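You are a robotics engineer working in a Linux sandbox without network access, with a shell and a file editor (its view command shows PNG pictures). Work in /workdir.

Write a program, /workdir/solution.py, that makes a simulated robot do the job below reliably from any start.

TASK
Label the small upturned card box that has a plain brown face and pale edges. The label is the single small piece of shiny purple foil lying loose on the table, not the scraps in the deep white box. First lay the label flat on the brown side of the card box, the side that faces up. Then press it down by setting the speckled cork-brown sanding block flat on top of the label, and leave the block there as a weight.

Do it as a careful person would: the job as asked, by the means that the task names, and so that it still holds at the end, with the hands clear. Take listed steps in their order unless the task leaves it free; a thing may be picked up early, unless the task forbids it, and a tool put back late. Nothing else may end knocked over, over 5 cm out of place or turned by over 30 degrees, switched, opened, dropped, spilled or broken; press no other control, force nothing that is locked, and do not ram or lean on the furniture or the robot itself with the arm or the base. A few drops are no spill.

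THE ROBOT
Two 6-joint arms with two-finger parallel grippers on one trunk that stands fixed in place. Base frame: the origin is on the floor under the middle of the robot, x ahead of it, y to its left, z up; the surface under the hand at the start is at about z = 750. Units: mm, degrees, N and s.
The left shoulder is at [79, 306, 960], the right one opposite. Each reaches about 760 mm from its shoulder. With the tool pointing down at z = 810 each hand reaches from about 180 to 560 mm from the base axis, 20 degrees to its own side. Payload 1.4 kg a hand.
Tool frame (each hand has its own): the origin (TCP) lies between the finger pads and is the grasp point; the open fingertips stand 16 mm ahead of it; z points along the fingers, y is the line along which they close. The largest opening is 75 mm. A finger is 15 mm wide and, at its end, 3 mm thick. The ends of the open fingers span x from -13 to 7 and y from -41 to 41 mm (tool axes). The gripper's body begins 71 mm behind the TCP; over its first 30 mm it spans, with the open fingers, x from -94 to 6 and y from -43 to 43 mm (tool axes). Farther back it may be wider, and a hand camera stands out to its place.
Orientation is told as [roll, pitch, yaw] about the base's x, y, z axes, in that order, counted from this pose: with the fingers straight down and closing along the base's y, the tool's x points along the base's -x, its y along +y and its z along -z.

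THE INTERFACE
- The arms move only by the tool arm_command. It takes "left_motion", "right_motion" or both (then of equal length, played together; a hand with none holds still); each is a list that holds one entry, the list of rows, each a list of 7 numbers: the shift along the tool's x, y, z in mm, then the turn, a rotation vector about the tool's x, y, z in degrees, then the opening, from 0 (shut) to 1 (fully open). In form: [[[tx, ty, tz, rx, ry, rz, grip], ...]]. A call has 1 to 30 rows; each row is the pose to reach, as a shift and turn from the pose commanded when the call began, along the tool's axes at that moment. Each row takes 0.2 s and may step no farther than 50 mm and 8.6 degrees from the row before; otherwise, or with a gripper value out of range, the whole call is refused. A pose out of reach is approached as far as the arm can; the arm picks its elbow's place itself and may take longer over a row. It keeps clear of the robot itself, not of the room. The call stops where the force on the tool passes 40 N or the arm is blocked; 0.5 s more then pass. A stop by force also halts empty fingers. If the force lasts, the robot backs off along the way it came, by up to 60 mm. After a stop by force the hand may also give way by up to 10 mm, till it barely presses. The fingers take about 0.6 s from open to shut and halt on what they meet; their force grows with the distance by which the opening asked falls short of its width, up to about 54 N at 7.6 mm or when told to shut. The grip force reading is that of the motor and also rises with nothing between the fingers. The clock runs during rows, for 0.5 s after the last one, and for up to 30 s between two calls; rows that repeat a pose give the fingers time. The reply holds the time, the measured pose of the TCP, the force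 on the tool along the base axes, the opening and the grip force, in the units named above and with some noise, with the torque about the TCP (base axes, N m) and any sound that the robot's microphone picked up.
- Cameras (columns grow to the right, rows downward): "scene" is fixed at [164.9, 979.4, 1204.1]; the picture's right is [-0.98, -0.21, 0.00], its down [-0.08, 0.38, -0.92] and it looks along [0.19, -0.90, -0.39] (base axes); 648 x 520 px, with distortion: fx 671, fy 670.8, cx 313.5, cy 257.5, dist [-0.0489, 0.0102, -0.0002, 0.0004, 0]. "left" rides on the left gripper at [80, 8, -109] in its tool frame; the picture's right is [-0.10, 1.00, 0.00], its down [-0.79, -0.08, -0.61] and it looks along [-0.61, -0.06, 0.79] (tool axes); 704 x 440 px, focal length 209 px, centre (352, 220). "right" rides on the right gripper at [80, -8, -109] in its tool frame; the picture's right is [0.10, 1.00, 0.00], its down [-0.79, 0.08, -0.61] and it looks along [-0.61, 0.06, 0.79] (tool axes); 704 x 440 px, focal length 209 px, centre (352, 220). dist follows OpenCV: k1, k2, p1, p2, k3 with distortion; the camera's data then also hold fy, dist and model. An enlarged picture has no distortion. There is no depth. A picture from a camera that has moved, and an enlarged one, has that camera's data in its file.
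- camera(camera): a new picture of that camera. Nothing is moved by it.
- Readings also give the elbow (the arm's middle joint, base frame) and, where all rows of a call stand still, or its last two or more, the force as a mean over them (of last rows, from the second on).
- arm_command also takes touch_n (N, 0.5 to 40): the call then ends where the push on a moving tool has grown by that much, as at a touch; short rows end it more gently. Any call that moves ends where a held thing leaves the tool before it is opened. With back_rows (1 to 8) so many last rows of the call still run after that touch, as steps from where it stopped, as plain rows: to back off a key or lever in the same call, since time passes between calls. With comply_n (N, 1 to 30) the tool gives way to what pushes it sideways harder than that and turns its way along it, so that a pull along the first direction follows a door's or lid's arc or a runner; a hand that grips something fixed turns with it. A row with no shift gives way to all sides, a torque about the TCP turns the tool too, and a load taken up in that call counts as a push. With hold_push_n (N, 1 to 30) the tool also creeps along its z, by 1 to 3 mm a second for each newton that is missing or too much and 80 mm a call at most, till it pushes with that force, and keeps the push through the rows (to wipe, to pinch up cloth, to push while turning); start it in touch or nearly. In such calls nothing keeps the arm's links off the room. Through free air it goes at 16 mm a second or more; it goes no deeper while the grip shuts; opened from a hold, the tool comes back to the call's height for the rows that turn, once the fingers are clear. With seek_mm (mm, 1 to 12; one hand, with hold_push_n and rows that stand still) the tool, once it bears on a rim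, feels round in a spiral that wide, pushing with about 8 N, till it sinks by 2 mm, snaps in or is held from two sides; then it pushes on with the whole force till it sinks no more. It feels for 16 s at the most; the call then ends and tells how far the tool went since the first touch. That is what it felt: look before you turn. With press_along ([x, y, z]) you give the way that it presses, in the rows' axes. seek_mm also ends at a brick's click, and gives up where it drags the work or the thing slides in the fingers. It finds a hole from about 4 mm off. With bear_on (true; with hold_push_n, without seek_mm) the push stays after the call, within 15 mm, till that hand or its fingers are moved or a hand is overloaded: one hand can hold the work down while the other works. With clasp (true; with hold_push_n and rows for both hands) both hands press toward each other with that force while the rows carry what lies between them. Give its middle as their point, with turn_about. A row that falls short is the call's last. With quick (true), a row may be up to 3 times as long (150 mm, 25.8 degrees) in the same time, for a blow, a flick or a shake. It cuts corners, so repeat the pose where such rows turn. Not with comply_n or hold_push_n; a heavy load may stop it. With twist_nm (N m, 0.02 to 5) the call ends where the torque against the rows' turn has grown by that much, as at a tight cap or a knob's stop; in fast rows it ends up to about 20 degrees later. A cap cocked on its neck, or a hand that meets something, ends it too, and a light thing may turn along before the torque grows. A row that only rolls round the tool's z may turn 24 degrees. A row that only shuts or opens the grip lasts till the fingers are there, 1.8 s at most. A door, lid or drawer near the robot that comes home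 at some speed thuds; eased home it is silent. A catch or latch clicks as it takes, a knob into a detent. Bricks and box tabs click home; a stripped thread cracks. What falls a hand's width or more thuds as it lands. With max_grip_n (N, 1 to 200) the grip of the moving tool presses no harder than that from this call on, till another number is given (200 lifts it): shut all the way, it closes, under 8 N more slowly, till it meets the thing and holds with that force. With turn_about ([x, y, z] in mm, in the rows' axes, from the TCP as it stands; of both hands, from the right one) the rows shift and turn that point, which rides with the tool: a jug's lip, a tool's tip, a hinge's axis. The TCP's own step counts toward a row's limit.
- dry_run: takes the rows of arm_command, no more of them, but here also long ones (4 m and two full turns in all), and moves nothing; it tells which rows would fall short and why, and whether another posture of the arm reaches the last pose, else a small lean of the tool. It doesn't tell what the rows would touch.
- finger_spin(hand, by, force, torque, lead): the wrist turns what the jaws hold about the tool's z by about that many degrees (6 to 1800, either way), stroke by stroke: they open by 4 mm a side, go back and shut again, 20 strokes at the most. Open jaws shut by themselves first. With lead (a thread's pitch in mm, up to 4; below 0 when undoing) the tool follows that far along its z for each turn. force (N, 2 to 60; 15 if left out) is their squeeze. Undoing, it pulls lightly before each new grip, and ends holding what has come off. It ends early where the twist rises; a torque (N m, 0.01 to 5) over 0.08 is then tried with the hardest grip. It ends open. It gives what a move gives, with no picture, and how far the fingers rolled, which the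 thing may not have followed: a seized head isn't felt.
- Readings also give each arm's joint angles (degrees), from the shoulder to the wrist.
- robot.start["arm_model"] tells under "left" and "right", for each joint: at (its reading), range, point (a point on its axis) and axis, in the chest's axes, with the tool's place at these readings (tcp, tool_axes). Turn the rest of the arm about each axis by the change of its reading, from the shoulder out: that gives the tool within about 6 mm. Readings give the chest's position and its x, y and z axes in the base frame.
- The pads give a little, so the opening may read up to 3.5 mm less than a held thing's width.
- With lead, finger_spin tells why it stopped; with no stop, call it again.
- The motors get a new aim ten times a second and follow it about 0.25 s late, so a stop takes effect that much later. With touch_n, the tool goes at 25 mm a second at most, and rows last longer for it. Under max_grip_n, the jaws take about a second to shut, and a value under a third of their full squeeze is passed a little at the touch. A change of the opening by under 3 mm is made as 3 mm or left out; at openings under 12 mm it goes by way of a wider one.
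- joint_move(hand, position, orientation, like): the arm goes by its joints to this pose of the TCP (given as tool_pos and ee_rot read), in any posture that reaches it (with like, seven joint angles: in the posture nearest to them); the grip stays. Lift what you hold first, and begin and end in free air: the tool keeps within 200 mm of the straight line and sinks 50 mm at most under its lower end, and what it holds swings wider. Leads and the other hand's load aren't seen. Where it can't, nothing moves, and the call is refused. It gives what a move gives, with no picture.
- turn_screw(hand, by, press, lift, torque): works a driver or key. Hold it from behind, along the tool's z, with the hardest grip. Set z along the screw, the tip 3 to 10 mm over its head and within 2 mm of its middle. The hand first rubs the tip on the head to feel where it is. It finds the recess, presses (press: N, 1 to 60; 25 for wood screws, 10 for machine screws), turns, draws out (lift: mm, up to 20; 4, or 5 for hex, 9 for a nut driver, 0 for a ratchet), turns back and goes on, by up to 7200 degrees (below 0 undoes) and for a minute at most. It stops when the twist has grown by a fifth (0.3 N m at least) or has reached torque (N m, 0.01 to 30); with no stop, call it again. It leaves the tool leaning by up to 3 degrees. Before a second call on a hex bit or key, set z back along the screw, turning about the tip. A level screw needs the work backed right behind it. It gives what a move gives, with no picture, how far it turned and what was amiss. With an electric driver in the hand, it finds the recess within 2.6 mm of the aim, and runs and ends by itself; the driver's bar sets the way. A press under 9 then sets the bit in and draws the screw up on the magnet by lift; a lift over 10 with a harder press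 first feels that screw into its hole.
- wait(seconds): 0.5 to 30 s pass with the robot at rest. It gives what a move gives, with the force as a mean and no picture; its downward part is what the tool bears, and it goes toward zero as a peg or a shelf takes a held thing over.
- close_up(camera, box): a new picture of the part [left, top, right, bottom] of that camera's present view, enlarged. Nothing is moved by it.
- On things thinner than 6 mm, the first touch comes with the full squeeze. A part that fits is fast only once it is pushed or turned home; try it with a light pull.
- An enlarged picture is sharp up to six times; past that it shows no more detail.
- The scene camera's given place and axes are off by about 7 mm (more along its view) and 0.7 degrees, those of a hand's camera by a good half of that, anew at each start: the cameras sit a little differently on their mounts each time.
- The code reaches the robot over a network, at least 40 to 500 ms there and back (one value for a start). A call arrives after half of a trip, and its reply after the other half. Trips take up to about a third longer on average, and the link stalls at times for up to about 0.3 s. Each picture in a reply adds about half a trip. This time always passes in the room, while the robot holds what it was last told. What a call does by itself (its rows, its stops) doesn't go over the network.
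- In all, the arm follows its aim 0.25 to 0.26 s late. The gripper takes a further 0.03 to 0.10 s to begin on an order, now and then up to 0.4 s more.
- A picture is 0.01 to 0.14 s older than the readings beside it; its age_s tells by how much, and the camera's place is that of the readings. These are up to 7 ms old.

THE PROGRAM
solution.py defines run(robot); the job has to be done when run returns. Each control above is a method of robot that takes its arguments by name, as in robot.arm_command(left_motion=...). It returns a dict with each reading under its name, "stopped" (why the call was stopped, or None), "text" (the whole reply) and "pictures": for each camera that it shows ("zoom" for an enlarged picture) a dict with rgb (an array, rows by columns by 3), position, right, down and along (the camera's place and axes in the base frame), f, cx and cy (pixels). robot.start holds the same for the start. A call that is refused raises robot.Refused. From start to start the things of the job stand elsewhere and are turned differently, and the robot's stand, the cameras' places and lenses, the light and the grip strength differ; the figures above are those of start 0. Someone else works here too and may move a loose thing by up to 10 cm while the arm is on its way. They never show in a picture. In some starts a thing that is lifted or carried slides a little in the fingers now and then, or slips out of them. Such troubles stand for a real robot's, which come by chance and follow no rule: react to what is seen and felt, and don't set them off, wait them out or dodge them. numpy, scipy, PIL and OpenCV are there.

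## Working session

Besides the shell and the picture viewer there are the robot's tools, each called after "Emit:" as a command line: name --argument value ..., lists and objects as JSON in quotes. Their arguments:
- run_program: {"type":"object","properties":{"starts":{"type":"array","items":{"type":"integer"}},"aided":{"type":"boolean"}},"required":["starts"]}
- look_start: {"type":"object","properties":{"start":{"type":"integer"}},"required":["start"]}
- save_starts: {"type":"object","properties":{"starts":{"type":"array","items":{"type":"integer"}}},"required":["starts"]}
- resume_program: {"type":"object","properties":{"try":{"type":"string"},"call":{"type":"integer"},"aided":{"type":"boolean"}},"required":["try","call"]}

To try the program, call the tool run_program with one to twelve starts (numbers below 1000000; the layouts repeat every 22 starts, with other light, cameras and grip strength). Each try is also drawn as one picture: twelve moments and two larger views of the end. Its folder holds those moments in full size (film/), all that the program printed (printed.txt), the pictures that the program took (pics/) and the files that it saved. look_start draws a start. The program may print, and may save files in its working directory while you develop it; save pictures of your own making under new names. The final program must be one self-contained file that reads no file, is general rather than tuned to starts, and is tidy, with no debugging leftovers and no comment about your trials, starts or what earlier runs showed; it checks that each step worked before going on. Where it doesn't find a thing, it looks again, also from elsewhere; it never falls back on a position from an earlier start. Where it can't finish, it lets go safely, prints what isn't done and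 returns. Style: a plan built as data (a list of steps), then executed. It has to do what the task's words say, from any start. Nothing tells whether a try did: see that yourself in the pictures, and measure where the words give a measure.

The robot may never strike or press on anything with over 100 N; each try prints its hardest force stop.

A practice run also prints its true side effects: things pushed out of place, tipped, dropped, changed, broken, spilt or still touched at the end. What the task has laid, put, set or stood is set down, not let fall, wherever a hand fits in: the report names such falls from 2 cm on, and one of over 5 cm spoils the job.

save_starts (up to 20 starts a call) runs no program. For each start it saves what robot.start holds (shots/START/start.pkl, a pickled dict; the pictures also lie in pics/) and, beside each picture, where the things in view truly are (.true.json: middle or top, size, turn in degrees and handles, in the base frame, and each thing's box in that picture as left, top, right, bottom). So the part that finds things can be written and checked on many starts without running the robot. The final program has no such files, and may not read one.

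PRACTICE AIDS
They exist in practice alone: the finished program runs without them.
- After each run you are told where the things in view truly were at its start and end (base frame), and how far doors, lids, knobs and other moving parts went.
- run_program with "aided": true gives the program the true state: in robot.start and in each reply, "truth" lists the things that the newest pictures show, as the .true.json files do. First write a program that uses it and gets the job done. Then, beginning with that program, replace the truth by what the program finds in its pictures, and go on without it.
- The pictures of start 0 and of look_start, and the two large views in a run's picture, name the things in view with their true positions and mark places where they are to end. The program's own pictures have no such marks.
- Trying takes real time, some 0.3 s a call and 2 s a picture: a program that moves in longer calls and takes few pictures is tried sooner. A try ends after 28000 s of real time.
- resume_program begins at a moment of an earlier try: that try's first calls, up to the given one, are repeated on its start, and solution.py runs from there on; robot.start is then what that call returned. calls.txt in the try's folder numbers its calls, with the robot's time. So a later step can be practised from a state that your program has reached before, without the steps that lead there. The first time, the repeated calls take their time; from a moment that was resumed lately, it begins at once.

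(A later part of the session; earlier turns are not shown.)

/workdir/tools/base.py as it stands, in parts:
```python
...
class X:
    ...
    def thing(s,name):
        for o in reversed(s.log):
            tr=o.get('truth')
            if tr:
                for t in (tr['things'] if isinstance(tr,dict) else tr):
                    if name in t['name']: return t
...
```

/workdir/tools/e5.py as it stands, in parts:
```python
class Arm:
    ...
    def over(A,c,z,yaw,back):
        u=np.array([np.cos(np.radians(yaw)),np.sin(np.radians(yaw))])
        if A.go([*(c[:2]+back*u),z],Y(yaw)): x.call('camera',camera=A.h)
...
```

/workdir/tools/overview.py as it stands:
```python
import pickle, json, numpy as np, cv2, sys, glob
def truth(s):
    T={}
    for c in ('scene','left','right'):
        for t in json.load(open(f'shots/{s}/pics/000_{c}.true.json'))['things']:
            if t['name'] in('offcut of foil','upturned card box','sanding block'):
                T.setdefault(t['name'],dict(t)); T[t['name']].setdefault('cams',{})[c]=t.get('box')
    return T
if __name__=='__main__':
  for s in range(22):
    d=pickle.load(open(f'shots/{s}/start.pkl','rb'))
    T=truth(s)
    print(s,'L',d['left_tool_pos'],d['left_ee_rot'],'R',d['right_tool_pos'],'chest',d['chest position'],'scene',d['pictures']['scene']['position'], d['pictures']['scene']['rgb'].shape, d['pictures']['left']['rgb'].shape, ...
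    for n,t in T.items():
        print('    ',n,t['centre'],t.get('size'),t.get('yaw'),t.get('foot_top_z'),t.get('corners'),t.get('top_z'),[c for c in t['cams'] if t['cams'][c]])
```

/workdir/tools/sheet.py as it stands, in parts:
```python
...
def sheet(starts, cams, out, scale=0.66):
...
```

View /workdir/view/a.png

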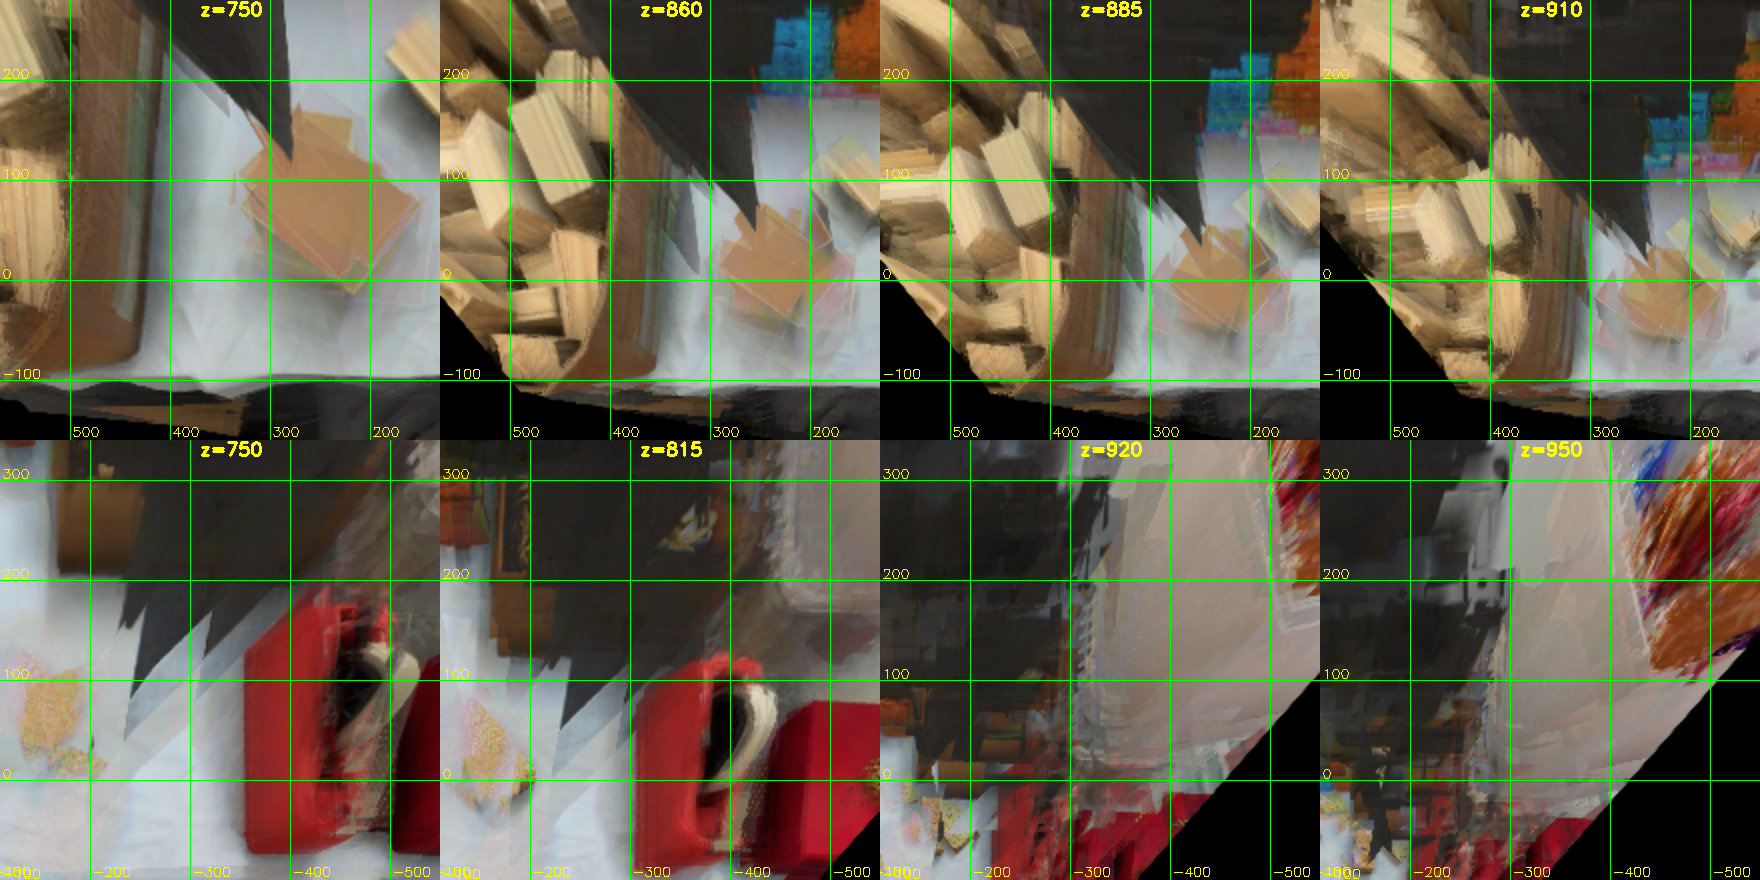

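```bash
cd /workdir; mkdir -p src; cat > src/a_head.py <<'E'
"""Label the upturned card box with the purple foil and weigh the label down with the sanding block.

The left hand does the job. The right hand only brings a thing nearer if the left cannot reach it.
Lengths are in mm and angles in degrees, in the base frame unless said otherwise.
"""
from collections import namedtuple

import cv2
import numpy as np
from scipy.spatial.transform import Rotation

Thing = namedtuple("Thing", "name length width height")
Place = namedtuple("Place", "xy yaw z")  # middle, direction of the long side, height of what it lies on

BOX = Thing("card box", 120.0, 92.0, 69.0)
BLOCK = Thing("sanding block", 110.0, 62.0, 30.0)
LABEL = Thing("label", 68.0, 48.0, 6.0)
PALE_EDGE = 2.0  # width of the rim round the box's brown face

TABLE_Z = 750.0
BOX_TOP = TABLE_Z + BOX.height
WORK_AREA = np.array([[130.0, -420.0], [670.0, 660.0]])

OPEN = 75.0
TIP_AHEAD = 16.0  # from the TCP to the ends of the fingers


class Setback(Exception):
    """A step did not have the effect that it should have had."""


# ---------------------------------------------------------------- geometry

def rotation(vector):
    return Rotation.from_rotvec(vector, degrees=True).as_matrix()


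def rotation_vector(matrix):
    return Rotation.from_matrix(matrix).as_rotvec(degrees=True)


def spin(angle):
    return rotation([0.0, 0.0, angle])


def pointing_down(yaw):
    return spin(yaw) @ np.diag([-1.0, 1.0, -1.0])


def direction(angle):
    return np.array([np.cos(np.radians(angle)), np.sin(np.radians(angle))])


def bearing(vector):
    return np.degrees(np.arctan2(vector[1], vector[0]))


def wrap(angle, period=360.0):
    return (angle + period / 2) % period - period / 2


def distance(a, b):
    return float(np.linalg.norm(np.subtract(a, b)))


def rectangle(place, length, width, height=0.0):
    """Corners of a level rectangle that lies `height` above a place."""
    along, across = direction(place.yaw) * length / 2, direction(place.yaw + 90) * width / 2
    return np.array([[*(place.xy + i * along + j * across), place.z + height]
                     for i, j in ((1, 1), (-1, 1), (-1, -1), (1, -1))])


def cuboid(thing, place):
    return np.vstack([rectangle(place, thing.length, thing.width, h) for h in (thing.height, 0.0)])


def offset_in(place, xy):
    """Points as seen from a place: along and across its long side."""
    return (np.asarray(xy) - place.xy) @ spin(place.yaw)[:2, :2]


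def hull(points):
    return points[cv2.convexHull(points.astype(np.float32), returnPoints=False)[:, 0]]


def outside_by(polygon, points):
    """Signed distance of points from the sides of a convex polygon, positive outside."""
    sides = np.roll(polygon, -1, axis=0) - polygon
    normals = sides[:, ::-1] * [1, -1] / np.linalg.norm(sides, axis=1)[:, None]
    normals *= np.sign(((polygon - polygon.mean(axis=0)) * normals).sum(axis=1))[:, None]
    return (points @ normals.T - (polygon * normals).sum(axis=1)).max(axis=1)


E
cat > src/b_arm.py <<'E'
# ---------------------------------------------------------------- arms

class Linkage:
    """Forward and inverse kinematics of one arm."""

    MARGIN = np.array([3.0, 3.0, 18.0, 2.0, 3.0, 4.0])  # kept from each joint's ends

    def __init__(self, model, chest):
        self.used = [i for i, (low, high) in enumerate(model["range"]) if high > low]
        self.home = np.array(model["at"])[self.used]
        self.range = np.array(model["range"])[self.used]
        self.points = np.array(model["point"])[self.used] + chest
        axes = np.array(model["axis"])[self.used]
        self.axes = axes / np.linalg.norm(axes, axis=1)[:, None]
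        self.tcp = np.array(model["tcp"]) + chest
        self.tool = Rotation.from_matrix(np.transpose(model["tool_axes"])).as_matrix()
        self.foot = self.points[0, :2]

    def _chain(self, joints):
        turn, shift, axes, points = np.eye(3), np.zeros(3), [], []
        for axis, point, own in zip(self.axes, self.points, rotation(self.axes * (joints - self.home)[:, None])):
            axes.append(turn @ axis)
            points.append(turn @ point + shift)
            turn, shift = turn @ own, shift + turn @ (point - own @ point)
        return turn @ self.tcp + shift, turn @ self.tool, np.array(axes), np.array(points)

    def pose(self, joints):
        return self._chain(joints)[:2]

    def heading(self, joints):
        """Bearing of the upright plane in which the arm bends."""
        return joints[0] * self.axes[0, 2]

    def solve(self, position, axes, seed):
        """Joint angles for a pose, or None if the arm has none."""
        joints = np.array(seed, float)
        for _ in range(40):
            at, facing, joint_axes, points = self._chain(joints)
            error = np.r_[position - at, rotation_vector(axes @ facing.T)]
            if np.abs(error).max() < 1e-3:
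                return wrap(joints)
            jacobian = np.vstack([np.radians(np.cross(joint_axes, at - points)).T, joint_axes.T])
            step = np.linalg.lstsq(jacobian, error, rcond=None)[0]
            joints += step * min(1.0, 25.0 / np.abs(step).max())
        return None

    def allows(self, joints):
        return joints is not None and bool(
            (joints > self.range[:, 0] + self.MARGIN).all() and (joints < self.range[:, 1] - self.MARGIN).all())


class Calibration:
    """How a hand and its camera truly lie against the readings, learnt from the hand's own pictures."""

    DRIFT = np.diag([0.3, 0.3, 1.2]) ** 2  # change of the bias from one picture to the next

    def __init__(self, picture, position, axes):
        self.bias = np.zeros(3)  # lean about the arm's heading, lean across it, height
        self.spread = np.diag([3.0, 3.5, 5.0]) ** 2
        self.twist, self.twist_spread = 0.0, 4.0 ** 2  # turn about the vertical
        self.sightings = {}
        self.nominal_mount = axes.T @ (picture["position"] - position)
        self.mount_shifts = []
        camera_axes = np.column_stack([picture[key] for key in ("right", "down", "along")])
        self.camera_axes = axes.T @ Rotation.from_matrix(camera_axes).as_matrix()

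    @property
    def mount(self):
        return self.nominal_mount + (np.median(self.mount_shifts, axis=0) if self.mount_shifts else 0.0)

    @property
    def knows_lean(self):
        return max(self.spread[0, 0], self.spread[1, 1]) < 0.7 ** 2

    def error(self, heading, bias=None):
        """Shift, and turn about the TCP, that lead from a read pose to the true one."""
        bias = self.bias if bias is None else bias
        return np.array([0.0, 0.0, bias[2]]), spin(self.twist) @ rotation(spin(heading) @ [bias[0], bias[1], 0.0])

    def learn_height(self, read_z, true_z):
        gain = self.spread[:, 2] / (self.spread[2, 2] + self.DRIFT[2, 2])
        self.bias = self.bias + gain * (true_z - read_z - self.bias[2])
        self.spread = self.spread - np.outer(gain, self.spread[2])
        self.bias[2] = true_z - read_z

    def learn_twist(self, thing, hand_xy, place):
        """A thing that stays put must seem to move against the hand; any angle between the two is the twist."""
        seen = spin(-self.twist)[:2, :2] @ (place.xy - hand_xy)
        now = hand_xy, seen, place.yaw - self.twist
        before = self.sightings.setdefault(thing, now)
        moved, seemed = hand_xy - before[0], before[1] - seen
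        span = np.linalg.norm(moved)
        if span < 50 and abs(np.linalg.norm(seemed) - span) < 8:
            return
        self.sightings[thing] = now
        if abs(np.linalg.norm(seemed) - span) < 5 + 0.04 * span and abs(wrap(now[2] - before[2], 180)) < 3:
            noise = np.degrees(4.0 / span) ** 2 + 1.0
            surprise = wrap(bearing(moved) - bearing(seemed) - self.twist)
            if surprise ** 2 < 9 * (self.twist_spread + noise):
                gain = self.twist_spread / (self.twist_spread + noise)
                self.twist += gain * surprise
                self.twist_spread *= 1 - gain


class Arm:
    """One arm with its fingers pointing down. Poses given to it and told by it are the calibrated ones."""

    FAST, CARRY, SLOW, CREEP = 36.0, 22.0, 10.0, 5.0  # largest step of a row
    FRICTION = np.array([0.2, 0.7, 0.42, 0.32, 0.15, 0.32])  # how far a joint trails its aim
    SAG = np.array([0.0, -0.1, 0.1, -0.1, 0.0, -0.05])

    def __init__(self, robot, side):
        self.robot, self.side = robot, side
        self.linkage = Linkage(robot.start["arm_model"][side], np.array(robot.start["chest position"]))
        self._take(robot.start)
        self.aim = self.joints.copy()
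        self.opening = OPEN
        self.load = None
        self.white = None
        self.calibration = Calibration(robot.start["pictures"][side], *self.linkage.pose(self.joints))

    def _take(self, reply):
        axes = Rotation.from_euler("xyz", reply[f"{self.side}_ee_rot"], degrees=True).as_matrix() @ pointing_down(0)
        coarse = np.array(reply[f"{self.side}_joint angles"])[self.linkage.used]
        fine = self.linkage.solve(np.array(reply[f"{self.side}_tool_pos"]), axes, coarse)
        self.joints = coarse if fine is None else fine
        self.width = reply[f"{self.side}_grip_width"]
        self.squeeze = reply[f"{self.side}_grasp_force"]

    def pose(self, joints=None, bias=None):
        joints = self.joints if joints is None else joints
        position, axes = self.linkage.pose(joints)
        shift, turn = self.calibration.error(self.linkage.heading(joints), bias)
        return position + shift, turn @ axes

    @property
    def position(self):
        return self.pose()[0]

    @property
    def yaw(self):
        position, axes = self.pose()
        return self._unwound(position, bearing(-axes[:, 0]))

    def _unwound(self, position, yaw):
        """The yaw as the wrist reaches it, counted on from the arm's heading."""
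        heading = bearing(position[:2] - self.linkage.foot)
        return heading + wrap(yaw - heading)

    def _solve(self, position, axes, seed):
        for _ in range(2):
            if seed is not None:
                shift, turn = self.calibration.error(self.linkage.heading(seed))
                seed = self.linkage.solve(position - shift, turn.T @ axes, seed)
        return seed

    def reaches(self, position, yaw):
        return self.linkage.allows(self._solve(np.array(position, float), pointing_down(yaw), self.linkage.home))

    def _play(self, aims, openings):
        """Send joint aims as rows of tool poses."""
        for first in range(0, len(aims), 30):
            position, axes = self.linkage.pose(self.aim)
            rows = []
            for aim, opening in zip(aims[first:first + 30], openings[first:first + 30]):
                to, facing = self.linkage.pose(aim)
                row = np.r_[axes.T @ (to - position), rotation_vector(axes.T @ facing), opening / OPEN]
                rows.append(row.tolist())
            reply = self.robot.arm_command(**{f"{self.side}_motion": [rows]})
            self._take(reply)
            self.aim, self.opening = aim, opening
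            if reply["stopped"]:
                self.aim = self.joints.copy()
                raise Setback(f"the {self.side} arm was stopped: {reply['stopped']}")

    def move(self, position, yaw=None, pace=FAST):
        """Go in a straight line, leading each joint by as much as its friction makes it trail."""
        goal, (start, axes), start_yaw = np.array(position, float), self.pose(), self.yaw
        turn = 0.0 if yaw is None else self._unwound(goal, yaw) - start_yaw
        lean = rotation_vector(axes @ pointing_down(start_yaw).T)
        count = int(np.ceil(1.5 * max(distance(start, goal) / pace, abs(turn) / min(6.5, pace / 4), 1.0)))
        lead = np.clip(self.aim - self.joints - self.SAG, -1.6 * self.FRICTION, 1.6 * self.FRICTION)
        joints, anchor, aims = self.joints, self.joints, []
        for share in np.linspace(0, 1, count + 1)[1:]:
            share = share * share * (3 - 2 * share)
            facing = rotation((1 - share) * lean) @ pointing_down(start_yaw + share * turn)
            joints = self._solve(start + share * (goal - start), facing, joints)
            if joints is None:
                raise Setback(f"the {self.side} arm cannot reach {np.round(goal)}")
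            way = np.sign(joints - anchor) * (np.abs(joints - anchor) > 0.06)
            lead = np.where(way != 0, way * np.maximum(self.FRICTION, way * lead * (count < 5)), lead)
            anchor = np.where(way != 0, joints, anchor)
            aims.append(joints + self.SAG + lead)
        self._play(aims + aims[-1:], [self.opening] * (count + 1))

    def settle(self, position, yaw, pace=SLOW, within=1.0):
        """Move, then correct until the readings agree sideways."""
        self.move(position, yaw, pace)
        for _ in range(3):
            if distance(self.position[:2], position[:2]) < within and abs(self.position[2] - position[2]) < 3:
                break
            self.move(position, yaw, self.SLOW)

    def touch_down(self, xy, yaw, expected_z, press=3.5, search=12.0):
        """Sink until the tool stays `press` mm above its aim; tell whether it met something within `search`."""
        for depth in np.arange(press, search + press, 2.5):
            self.move([*xy, expected_z - depth], yaw, self.CREEP)
            if self.position[2] - (expected_z - depth) > press:
                return True
        return False

    def ease(self):
        """Take the push off what the tool bears on, and stay."""
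        lead = np.clip(self.aim - self.joints - self.SAG, -self.FRICTION, self.FRICTION)
        self._play([self.joints + self.SAG + lead], [self.opening])

    def grip(self, opening, step=4.0):
        count = max(1, int(abs(opening - self.opening) / step))
        openings = [*np.linspace(self.opening, opening, count + 1)[1:], opening]
        self._play([self.aim] * len(openings), openings)

    def look(self):
        reply = self.robot.camera(camera=self.side)
        self._take(reply)
        return View(self, reply["pictures"][self.side])


E
cat > src/c_vision.py <<'E'
# ---------------------------------------------------------------- seeing

def grown(mask, radius):
    disc = cv2.getStructuringElement(cv2.MORPH_ELLIPSE, (2 * radius + 1, 2 * radius + 1))
    return cv2.dilate(mask.astype(np.uint8), disc) > 0


def shrunk(mask, radius):
    return ~grown(~mask, radius)


def table_grid(cell):
    """Points all over the work area, as rows along x and columns along y."""
    return np.stack(np.meshgrid(*(np.arange(*span, cell) for span in WORK_AREA.T), indexing="ij"), axis=-1)


class View:
    """A picture of a hand's camera, sorted into colours, with the geometry to measure in it."""

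    FINGERTIP = (6.0, 1.2, 15.5)  # the corner that the camera sees: tool x, y beyond the opening, z

    def __init__(self, arm, picture):
        self.arm, self.joints = arm, arm.joints
        self.focal, self.centre = picture["f"], np.array([picture["cx"], picture["cy"]])
        self.shape = picture["rgb"].shape[:2]
        rgb = cv2.GaussianBlur(picture["rgb"].astype(np.float32), (0, 0), 0.8) + 2
        rgb /= self._white(rgb)
        red, green, blue = np.log(rgb).transpose(2, 0, 1)
        self.brightness = rgb.max(axis=2)
        self.purple = (red - green > 0.3) & (blue - green > 0.3) & (self.brightness > 0.1)
        self.brown = ((red - blue > 0.45) & (red - green > 0.19) & (red - green < 0.52) & (green - blue > 0.12)
                      & (green - blue < 0.75) & (self.brightness > 0.3))
        self.pale = (np.abs(red - blue) < 0.45) & (self.brightness > 0.38) & ~self.purple
        self.cloth = self.pale & (np.abs(red - blue) < 0.22) & (np.abs(red - green) < 0.12)
        self.dark = (self.brightness <= 0.38) & (np.abs(red - blue) < 0.45) & ~self.purple
        self.grain = np.abs(cv2.GaussianBlur(red, (0, 0), 0.8) - cv2.GaussianBlur(red, (0, 0), 2.5))
        self.hidden = self.dark.copy()
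        if arm.load is None and arm.width > OPEN - 2:
            self._learn_mount()

    def _white(self, rgb):
        """Colour of the tablecloth, against which all other colours are judged."""
        samples = self.sample(rgb, table_grid(10.0), TABLE_Z).reshape(-1, 3)
        samples = samples[samples.min(axis=1) > 25]
        tint = np.log(samples[:, :2] / samples[:, 1:])
        samples = samples[(np.abs(tint - [-0.04, 0.0]) < 0.15).all(axis=1)]
        if len(samples) > 60:
            self.arm.white = np.median(samples[samples[:, 1] > 0.65 * np.percentile(samples[:, 1], 95)], axis=0)
        return np.percentile(rgb, 85, axis=(0, 1)) if self.arm.white is None else self.arm.white

    def camera(self, bias=None):
        position, axes = self.arm.pose(self.joints, bias)
        return position + axes @ self.arm.calibration.mount, axes @ self.arm.calibration.camera_axes

    def project(self, points, bias=None):
        origin, axes = self.camera(bias)
        local = (np.asarray(points) - origin) @ axes
        return self.centre + self.focal * local[..., :2] / np.maximum(local[..., 2:], 1.0)

    def on_level(self, pixels, z):
        """Where the lines of sight through these pixels meet a level plane."""
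        origin, axes = self.camera()
        rays = np.c_[(pixels - self.centre) / self.focal, np.ones(len(pixels))] @ axes.T
        return origin[:2] + rays[:, :2] * (z - origin[2]) / np.minimum(rays[:, 2:], -1e-3)

    def sample(self, image, grid, z):
        """The image as a map from above, of a level plane; 0 where the picture does not show it."""
        pixels = self.project(np.dstack([grid, np.full(grid.shape[:2], z)])).astype(np.float32)
        return cv2.remap(image.astype(np.float32), np.clip(pixels, -9, 9999), None, cv2.INTER_LINEAR)

    def region(self, points):
        """Mask of what a convex body with these corners covers."""
        mask = np.zeros(self.shape, np.uint8)
        cv2.fillConvexPoly(mask, np.int32(np.round(np.clip(hull(self.project(points)), -9999, 9999))), 1)
        return mask > 0

    def _learn_mount(self):
        """Find how the camera sits on the hand from where it sees the two fingertips."""
        calibration, equations, values = self.arm.calibration, [], []
        right, down, along = calibration.camera_axes.T
        for side in (-1, 1):
            x, beyond, z = self.FINGERTIP
            tip = np.array([x, side * (self.arm.width / 2 + beyond), z]) - calibration.nominal_mount
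            pixel = self._fingertip(self.centre + self.focal * np.array([tip @ right, tip @ down]) / (tip @ along))
            if pixel is None:
                return
            for axis, slope in zip((right, down), (pixel - self.centre) / self.focal):
                equations.append(axis - slope * along)
                values.append(equations[-1] @ tip)
        shift = np.linalg.lstsq(np.array(equations), np.array(values), rcond=None)[0]
        if np.linalg.norm(shift) < 15 and np.abs(np.array(equations) @ shift - values).max() < 0.8:
            calibration.mount_shifts.append(shift)

    def _fingertip(self, near, reach=26, zoom=4):
        """The point of the dark finger that rises into a window round `near`, if it stands out clearly."""
        left, top = np.int32(near) - reach
        window = np.s_[top:top + 2 * reach, left:left + 2 * reach]
        light = cv2.resize(np.where(self.purple, 1.0, self.brightness)[window], None, fx=zoom, fy=zoom,
                           interpolation=cv2.INTER_CUBIC)
        level = 0.5 * (np.percentile(light[-8 * zoom:], 8) + np.percentile(light, 60))
        labels = cv2.connectedComponents((light < level).astype(np.uint8), connectivity=4)[1]
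        rising = labels[-1][labels[-1] > 0]
        if level < 0.3 or not len(rising):
            return None
        rows, columns = np.nonzero(labels == np.bincount(rising).argmax())
        end, neck = columns[rows < rows.min() + 2 * zoom], columns[rows < rows.min() + 9 * zoom]
        if not 2 * zoom < rows.min() < (2 * reach - 10) * zoom or np.ptp(end) > 6 * zoom or np.ptp(neck) > 12 * zoom:
            return None
        return np.array([left, top]) + (np.array([end.mean(), rows.min() - 0.5]) + 0.5) / zoom - 0.5


def outline_points(thing, place):
    """Corners of the part of a thing that shows as one brown patch."""
    if thing is BOX:
        return rectangle(place, BOX.length - 2 * PALE_EDGE, BOX.width - 2 * PALE_EDGE, BOX.height)
    return cuboid(thing, place)


def likely_places(view, thing, patch, z, count=4, cell=4.0):
    """Places where a map from above shows a patch of the size of the thing's top."""
    grid = table_grid(cell)
    seen = view.sample(np.where(view.hidden, 0.0, np.where(patch, 1.0, -1.0)), grid, z + thing.height)
    span = np.arange(-88.0, 89.0, cell)
    around = np.stack(np.meshgrid(span, span, indexing="ij"), axis=-1)
    yaws, scores = np.arange(0.0, 180.0, 7.5), []
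    for yaw in yaws:
        beyond = (np.abs(offset_in(Place(0.0, yaw, z), around)) - [thing.length / 2, thing.width / 2]).max(axis=-1)
        inside, ring = beyond < -2, (beyond > 2) & (beyond < 14)
        kernel = inside / inside.sum() - 0.7 * ring / ring.sum()
        scores.append(cv2.filter2D(seen, -1, kernel, borderType=cv2.BORDER_CONSTANT))
    best, best_yaw = np.max(scores, axis=0), yaws[np.argmax(scores, axis=0)]
    for _ in range(count):
        index = np.unravel_index(best.argmax(), best.shape)
        if best[index] < 0.5:
            return
        yield Place(grid[index], best_yaw[index], z)
        best[np.linalg.norm(grid - grid[index], axis=-1) < 45] = 0


Fit = namedtuple("Fit", "place bias spread support doubt")


def fit_outline(view, thing, patch, edge, guess):
    """Fit the thing's outline, and with it the hand's bias, to the edge of the patch found at `guess`.

    `support` is the share of the outline that lies on that edge, `doubt` the share in plain view that does not.
    """
    calibration = view.arm.calibration
    labels = cv2.connectedComponents(patch.astype(np.uint8), connectivity=4)[1]
    covered = np.bincount(labels[view.region(outline_points(thing, guess)) & patch], minlength=1)
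    if covered.max() < 150:
        return None
    patch = np.isin(labels, np.flatnonzero(covered > 0.15 * covered.max()))
    contours = cv2.findContours(patch.astype(np.uint8), cv2.RETR_EXTERNAL, cv2.CHAIN_APPROX_NONE)[0]
    points = np.vstack(contours)[:, 0]
    points = points[edge[points[:, 1], points[:, 0]]].astype(float)
    origin, axes = view.camera()
    per_mm = view.focal / max(40.0, ([*guess.xy, guess.z + thing.height] - origin) @ axes[:, 2])

    def outline(state):
        return hull(view.project(outline_points(thing, Place(state[:2], state[2], guess.z)), state[3:]))

    def misfit(state, chosen):
        return outside_by(outline(state), chosen) + 0.45

    start = np.r_[guess.xy, guess.yaw, calibration.bias]
    prior = np.diag([30.0 ** -2, 30.0 ** -2, 20.0 ** -2, 0, 0, 0])
    prior[3:, 3:] = np.linalg.inv(calibration.spread + calibration.DRIFT)
    state, noise = start.copy(), 0.35 if thing is BOX else 1.2
    for gate in (14, 11, 8, 6, 4, 3, 2, 1.5, 1.5):
        gate = max(gate * per_mm, 2.0)
        chosen = points[np.abs(misfit(state, points)) < gate]
        if len(chosen) < 30:
            return None
        errors = misfit(state, chosen)
        slopes = np.column_stack([(misfit(state + 0.01 * unit, chosen) - errors) / 0.01 for unit in np.eye(6)])
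        weights = 16 / (len(chosen) * max(noise, gate / 6) ** 2) / (1 + (3 * errors / gate) ** 2)
        information = slopes.T @ (weights[:, None] * slopes) + prior
        state = state - np.linalg.solve(information, slopes.T @ (weights * errors) + prior @ (state - start))

    place, corners = Place(state[:2], state[2], guess.z), outline(state)
    if np.abs(corners).max() > 3000:
        return None
    rim = np.vstack([np.linspace(a, b, int(distance(a, b) / 2) + 2)
                     for a, b in zip(corners, np.roll(corners, -1, axis=0))])
    on_edge = np.linalg.norm(rim[:, None] - chosen, axis=-1).min(axis=1) < 2 + noise + 0.5 * per_mm
    pixels = np.clip(np.int32(np.round(rim)), 0, np.subtract(view.shape[::-1], 1))
    in_view = ~blind_spots(view)[pixels[:, 1], pixels[:, 0]]
    inside = np.zeros(view.shape, np.uint8)
    cv2.fillConvexPoly(inside, np.int32(corners), 1)
    inside = shrunk(inside > 0, 3) & ~grown(view.hidden | view.purple, 3)
    unfilled = 1 - patch[inside].mean() if inside.any() else 1.0
    return Fit(place, state[3:], np.linalg.inv(information)[3:, 3:], on_edge.mean(),
               max((in_view & ~on_edge).mean(), unfilled))


def blind_spots(view):
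    """Where an outline cannot be judged: beside what is hidden and at the picture's border."""
    blind = grown(view.hidden, 3)
    blind[:3] = blind[-3:] = blind[:, :3] = blind[:, -3:] = True
    return blind


def find_solid(view, thing, z=TABLE_Z, expected=None):
    """The place of the box or the block. Where it is expected, a smaller part of its outline will do."""
    patch = grown(shrunk(view.brown & ~view.hidden, 1), 1)
    edge = grown(view.pale, 3) & ~blind_spots(view)
    fit = fit_outline(view, thing, patch, edge, expected) if expected is not None else None
    if not (fit and fit.support > 0.3 and fit.doubt < 0.25 * fit.support):
        fits = [fit_outline(view, thing, patch, edge, guess) for guess in likely_places(view, thing, patch, z)]
        fits = [fit for fit in fits if fit and fit.support > 0.6 and fit.doubt < 0.25]
        fit = max(fits, key=lambda fit: fit.support - fit.doubt, default=None)
    if fit is None:
        return None
    calibration, hand_xy = view.arm.calibration, view.arm.pose(view.joints)[0][:2]
    calibration.bias, calibration.spread = fit.bias, fit.spread
    twist = calibration.twist
    if fit.support > 0.6:
        calibration.learn_twist(thing, hand_xy, fit.place)
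    twist = calibration.twist - twist
    return Place(hand_xy + spin(twist)[:2, :2] @ (fit.place.xy - hand_xy), fit.place.yaw + twist, fit.place.z)


Sheet = namedtuple("Sheet", "place length width outline whole")


def find_label(view, z):
    """The purple sheet on a level surface, or None. Scraps among other foils are passed over."""
    count, labels = cv2.connectedComponents(grown(view.purple, 3).astype(np.uint8))
    sheets = []
    for index in range(1, count):
        patch = (labels == index) & view.purple
        if patch.sum() < 40:
            continue
        ring = grown(patch, 9) & ~grown(patch, 4) & ~view.hidden
        outline = view.on_level(hull(np.argwhere(patch)[:, ::-1]).astype(float), z + LABEL.height)
        middle, sides, yaw = cv2.minAreaRect(outline.astype(np.float32))
        plain = ring.any() and (view.pale | view.brown)[ring].mean() > 0.8 and view.pale[grown(patch, 60)].any()
        if plain and 20 < max(sides) < 1.5 * LABEL.length and (WORK_AREA[0] < middle).all() \
                and (middle < WORK_AREA[1]).all():
            place = Place(np.array(middle), yaw + (90 if sides[1] > sides[0] else 0), z)
            whole = not (grown(patch, 1) & grown(shrunk(view.hidden, 2), 3)).any()
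            sheets.append(Sheet(place, max(sides), min(sides), outline, whole))
    return max(sheets, key=lambda sheet: sheet.length * sheet.width, default=None)


E
cat > tools/offline.py <<'E'
import sys,pickle,time,glob,json
sys.path.insert(0,'tools')
exec(''.join(open(f'src/{n}.py').read() for n in('a_head','b_arm','c_vision')))
from overview import truth
np.set_printoptions(precision=1,suppress=True,linewidth=200,sign=' ')
class Fake:
    def __init__(s,start): s.start=start
def err(pl,t,off=0):
    if pl is None: return '        none        '
    d=pl.xy-t['centre'][:2]
    return '%6.1f %6.1f %6.1f'%(*d,wrap(pl.yaw-t.get('yaw',28)-off,180))
if __name__=='__main__':
  starts=[int(a) for a in sys.argv[1:]] or range(22); M=[]
  for s in starts:
    d=pickle.load(open(f'shots/{s}/start.pkl','rb')); T=truth(s)
    for h in('left','right'):
        t=time.time(); A=Arm(Fake(d),h); v=View(A,d['pictures'][h]); c=A.calibration
        b=find_solid(v,BOX); k=find_solid(v,BLOCK); l=find_label(v,TABLE_Z)
        M+=c.mount_shifts
        print('%3d'%s,h[0],'box',err(b,T['upturned card box'],90),'| blk',err(k,T['sanding block']),'| lab',err(l and l.place,T['offcut of foil']),('%3d %3d %d'%(l.length,l.width,l.whole) if l else ' '*9),'bias',c.bias,'m',c.mount_shifts[0] if c.mount_shifts else None,'%.1fs'%(time.time()-t))
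  print(np.mean(M,0),np.std(M,0),len(M))
E
python3 tools/offline.py
```

```text
  0 l box    1.9   -1.9    0.7 | blk    5.5  -12.1    0.6 | lab    3.6   -7.2    1.3  67  50 1 bias [-3.3 -2.1  7.7] m None 0.5s
  0 r box  -18.1   21.6    3.0 | blk   -0.5   12.2    2.7 | lab   -7.4   15.2    0.4  68  50 1 bias [ 2.7  4.5  3.9] m [ 3.  -0.9  1. ] 0.4s
  1 l box    8.3   -8.3   -0.8 | blk    9.6  -21.2   -0.2 | lab    8.0  -13.7   -1.7  68  48 1 bias [-1.4 -0.1  7.1] m None 0.4s
  1 r box    3.5   -4.2   -2.1 | blk   -4.6   -9.5   -1.5 | lab   -3.1   -6.9   -3.7  67  49 1 bias [-2.  -3.  -1.2] m None 0.4s
  2 l box    2.1    0.8   -0.8 | blk         none         | lab   -3.8    4.2    0.2  66  46 1 bias [ 1.8  1.4  6.1] m None 0.6s
  2 r box   -2.3    0.3    1.3 | blk    9.7   -9.6    1.5 | lab    0.9   -6.7   -0.2  69  49 1 bias [-2.1 -2.1  1. ] m None 0.4s
  3 l box   -3.3  -11.0   -7.7 | blk  -63.0  -13.3   -7.3 | lab  -37.0   -6.8   -9.2  69  49 1 bias [-2.5  1.1 -0.1] m None 0.4s
  3 r box   -1.6    3.6    1.1 | blk         none         | lab    4.8  -17.2   -4.8  59  19 0 bias [-2.3 -1.7 -0.5] m None 0.4s
  4 l box   -1.7    0.5    5.9 | blk   28.5   -7.3    5.3 | lab   20.0   -3.4    4.8  68  49 1 bias [ 2.9  0.8  4.4] m None 0.4s
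  4 r box         none         | blk   -7.6   19.6   -2.3 | lab   -4.7   21.1   -4.8  69  54 1 bias [ 0.5  0.3  1.5] m None 0.4s
  5 l box         none         | blk   -4.0  -18.9    2.1 | lab   -8.3  -13.0    1.9  72  52 1 bias [-0.7 -3.1  0.8] m None 0.4s
  5 r box         none         | blk   -0.7   23.5   -0.4 | lab   -4.2   30.1   -1.7  73  54 1 bias [ 0.5  1.4 -2.9] m None 0.4s
  6 l box    2.8   -1.4   -1.1 | blk    1.6  -20.7   -1.3 | lab    1.3  -10.0   -0.8  67  50 1 bias [-3.  -0.6  4.2] m [ 4.7  0.5 -0.8] 0.8s
  6 r box    1.3   -6.4   -2.1 | blk   -6.0  -10.3   -2.2 | lab   -4.1   -9.2   -5.5  65  47 0 bias [-2.2 -1.  -1.4] m None 0.8s
  7 l box   -6.3    8.0   -0.6 | blk   -6.5    7.1   -0.6 | lab         none                   bias [-2.9  1.1 -3.8] m None 0.6s
  7 r box  -13.7   15.0    2.7 | blk         none         | lab   -9.0   14.9    1.3  69  50 1 bias [-1.6  2.7  2.8] m None 0.9s
  8 l box    2.2    1.1    5.0 | blk         none         | lab   13.3   -1.6    2.3  67  46 1 bias [ 1.7  2.1 -0.5] m None 0.7s
  8 r box    6.6   17.0   -0.8 | blk         none         | lab    3.2   12.8   -1.9  69  46 0 bias [-0.9  3.1  2.7] m [-2.   1.6  5.1] 0.8s
  9 l box    0.1   -4.5   -2.9 | blk   -6.8   -9.8   -4.7 | lab   -6.7   -2.4   -4.1  69  47 1 bias [-1.7 -0.6  7.4] m None 0.7s
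  9 r box   -1.8   10.0    1.7 | blk   14.1    5.5    1.2 | lab    2.6    2.4    0.1  67  49 1 bias [-1.3 -1.1  5.8] m None 0.7s
 10 l box   -2.5    2.6   -0.1 | blk   -3.7    1.0    3.0 | lab   -5.1    1.1    0.4  67  49 1 bias [-1.8 -0.5  1.2] m None 0.7s
 10 r box    9.8   -7.1   -2.3 | blk   -2.5   -8.0    1.7 | lab    3.7   -6.7   -4.0  68  50 1 bias [-1.7 -2.7 -2.2] m None 0.8s
 11 l box    2.7   -0.6   -0.7 | blk    3.1  -14.1   -0.2 | lab    1.0   -4.9   -0.3  67  50 1 bias [-0.3 -0.9  5.8] m [-1.   0.3  0.5] 0.6s
 11 r box  -18.2    3.0    3.9 | blk         none         | lab   -2.8    6.6    1.7  68  45 0 bias [-0.3 -1.3  3.1] m None 0.4s
 12 l box    1.6   -1.5   -0.3 | blk    5.9  -17.1   -0.5 | lab    1.4   -6.0   -2.4  72  49 1 bias [ 0.4 -2.1  3.2] m None 0.5s
 12 r box   20.6    0.6   -2.7 | blk    9.0   -8.9   -4.0 | lab   13.0   -1.0   -4.4  67  48 1 bias [-0.9 -1.2  4.5] m None 0.5s
 13 l box    2.9    8.7   -1.4 | blk   -2.3  -11.3   -1.2 | lab   -0.9   -2.5   -2.2  70  50 1 bias [-2.1 -1.2  2.1] m None 0.5s
 13 r box         none         | blk   -0.4   10.7    3.8 | lab   -9.1   10.9    1.8  69  53 1 bias [ 0.3 -0.1  4.5] m [-1.2  1.9  1.3] 0.5s
 14 l box    1.3   -7.5   -0.7 | blk    2.8  -25.8    0.7 | lab    1.5  -17.0   -0.3  66  48 1 bias [-1.4 -2.2  2. ] m None 0.5s
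 14 r box    6.5    1.7   -1.7 | blk    2.1   -3.1   -1.0 | lab    4.3   -3.4   -3.4  67  50 0 bias [-0.6 -0.6  0.2] m None 0.4s
 15 l box    0.9    8.4    2.7 | blk         none         | lab   13.5    5.6    2.7  65  48 0 bias [ 0.1  0.3  3.9] m None 0.4s
 15 r box  -22.2   11.0    2.5 | blk         none         | lab  -12.3    3.8   -0.4  65  47 0 bias [-0.7 -1.7 -2.9] m None 0.4s
 16 l box    4.0   10.2    0.2 | blk    7.6    6.4    0.8 | lab    3.3    8.4   -1.9  67  48 1 bias [-0.1 -4.5  2.9] m None 0.4s
 16 r box    5.5   -2.8    0.2 | blk    8.1   -5.6   -0.4 | lab    5.0   -4.0   -1.8  67  48 1 bias [-3.2 -1.7 -1.6] m None 0.5s
 17 l box    5.7   -4.6    0.5 | blk   16.7  -26.9    1.4 | lab   12.1  -14.8   -1.8  71  49 1 bias [-2.5  2.   5.4] m None 0.4s
 17 r box   13.9    6.5   -3.6 | blk  -11.2    4.2   -3.0 | lab   -0.9    6.4   -4.7  69  52 1 bias [-0.7  0.9 -0.5] m None 0.4s
 18 l box    7.0   -0.5    2.5 | blk   24.5   -6.6    1.6 | lab   16.0   -5.0    0.7  70  48 1 bias [-1.  -1.9  3.6] m [ 5.4  0.9 -5.7] 0.4s
 18 r box   -5.9   15.2    1.1 | blk    0.3   16.3    1.8 | lab   -2.4   13.0   -0.2  70  51 1 bias [ 0.4  3.5  0.6] m None 0.4s
 19 l box   -1.1    2.0    1.1 | blk    7.1  -22.0   -0.3 | lab    3.2   -7.7    0.2  68  49 1 bias [-1.8 -2.7  4.1] m None 0.4s
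 19 r box   10.7   -1.0   -0.2 | blk    8.9   -7.3   -0.3 | lab    8.7   -4.6   -5.6  67  49 0 bias [ 0.2 -2.3 10.5] m None 0.3s
 20 l box   -8.2    6.3    0.6 | blk    1.4    2.6    0.4 | lab   -4.5    3.1   -0.6  67  47 1 bias [-2.1  3.7  3.5] m None 0.5s
 20 r box   21.4   -4.0   -0.8 | blk         none         | lab   18.6   -8.0   -2.1  68  52 1 bias [-0.  -2.4  3.1] m None 0.4s
 21 l box    5.3    3.1    0.3 | blk    8.0   -3.4   -5.0 | lab    4.3    0.5   -1.9  67  47 1 bias [ 0.3  1.9  5.5] m [ 3.9  0.3  2.9] 0.3s
 21 r box   17.7   -9.3    0.2 | blk   15.2  -15.4   -1.0 | lab   11.7   -9.4   -3.5  64  44 0 bias [-3.9 -0.3 11.9] m None 0.4s
[ 1.8  0.7  0.6] [ 2.9  0.9  3.1] 7
```

```bash
cd /workdir && ls . src tools runs view | head -100 && cat src/a_head.py
```

```text
.:
pics
runs
shots
solution.py
src
start0
tools
view

runs:
003_start0
004_start6
005_start14
006_start6
007_start16
007_start3
007_start5

src:
a_head.py
b_arm.py
c_vision.py

tools:
ba.py
ba2.py
base.py
e1.py
e2.py
e3.py
e4.py
e5.py
kin.py
kin_inc.py
maps.py
mont.py
offline.py
overview.py
pnp.py
proj.py
sheet.py

view:
007_start16.png
007_start3.png
007_start5.png
a.png
b.png
"""Label the upturned card box with the purple foil and weigh the label down with the sanding block.

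The left hand does the job. The right hand only brings a thing nearer if the left cannot reach it.
Lengths are in mm and angles in degrees, in the base frame unless said otherwise.
"""
from collections import namedtuple

import cv2
import numpy as np
from scipy.spatial.transform import Rotation

Thing = namedtuple("Thing", "name length width height")
Place = namedtuple("Place", "xy yaw z")  # middle, direction of the long side, height of what it lies on

BOX = Thing("card box", 120.0, 92.0, 69.0)
BLOCK = Thing("sanding block", 110.0, 62.0, 30.0)
LABEL = Thing("label", 68.0, 48.0, 6.0)
PALE_EDGE = 2.0  # width of the rim round the box's brown face

TABLE_Z = 750.0
BOX_TOP = TABLE_Z + BOX.height
WORK_AREA = np.array([[130.0, -420.0], [670.0, 660.0]])

OPEN = 75.0
TIP_AHEAD = 16.0  # from the TCP to the ends of the fingers


class Setback(Exception):
    """A step did not have the effect that it should have had."""


# ---------------------------------------------------------------- geometry

def rotation(vector):
    return Rotation.from_rotvec(vector, degrees=True).as_matrix()


def rotation_vector(matrix):
    return Rotation.from_matrix(matrix).as_rotvec(degrees=True)


def spin(angle):
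    return rotation([0.0, 0.0, angle])


def pointing_down(yaw):
    return spin(yaw) @ np.diag([-1.0, 1.0, -1.0])


def direction(angle):
    return np.array([np.cos(np.radians(angle)), np.sin(np.radians(angle))])


def bearing(vector):
    return np.degrees(np.arctan2(vector[1], vector[0]))


def wrap(angle, period=360.0):
    return (angle + period / 2) % period - period / 2


def distance(a, b):
    return float(np.linalg.norm(np.subtract(a, b)))


def rectangle(place, length, width, height=0.0):
    """Corners of a level rectangle that lies `height` above a place."""
    along, across = direction(place.yaw) * length / 2, direction(place.yaw + 90) * width / 2
    return np.array([[*(place.xy + i * along + j * across), place.z + height]
                     for i, j in ((1, 1), (-1, 1), (-1, -1), (1, -1))])


def cuboid(thing, place):
    return np.vstack([rectangle(place, thing.length, thing.width, h) for h in (thing.height, 0.0)])


def offset_in(place, xy):
    """Points as seen from a place: along and across its long side."""
    return (np.asarray(xy) - place.xy) @ spin(place.yaw)[:2, :2]


def hull(points):
    return points[cv2.convexHull(points.astype(np.float32), returnPoints=False)[:, 0]]


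def outside_by(polygon, points):
    """Signed distance of points from the sides of a convex polygon, positive outside."""
    sides = np.roll(polygon, -1, axis=0) - polygon
    normals = sides[:, ::-1] * [1, -1] / np.linalg.norm(sides, axis=1)[:, None]
    normals *= np.sign(((polygon - polygon.mean(axis=0)) * normals).sum(axis=1))[:, None]
    return (points @ normals.T - (polygon * normals).sum(axis=1)).max(axis=1)
```

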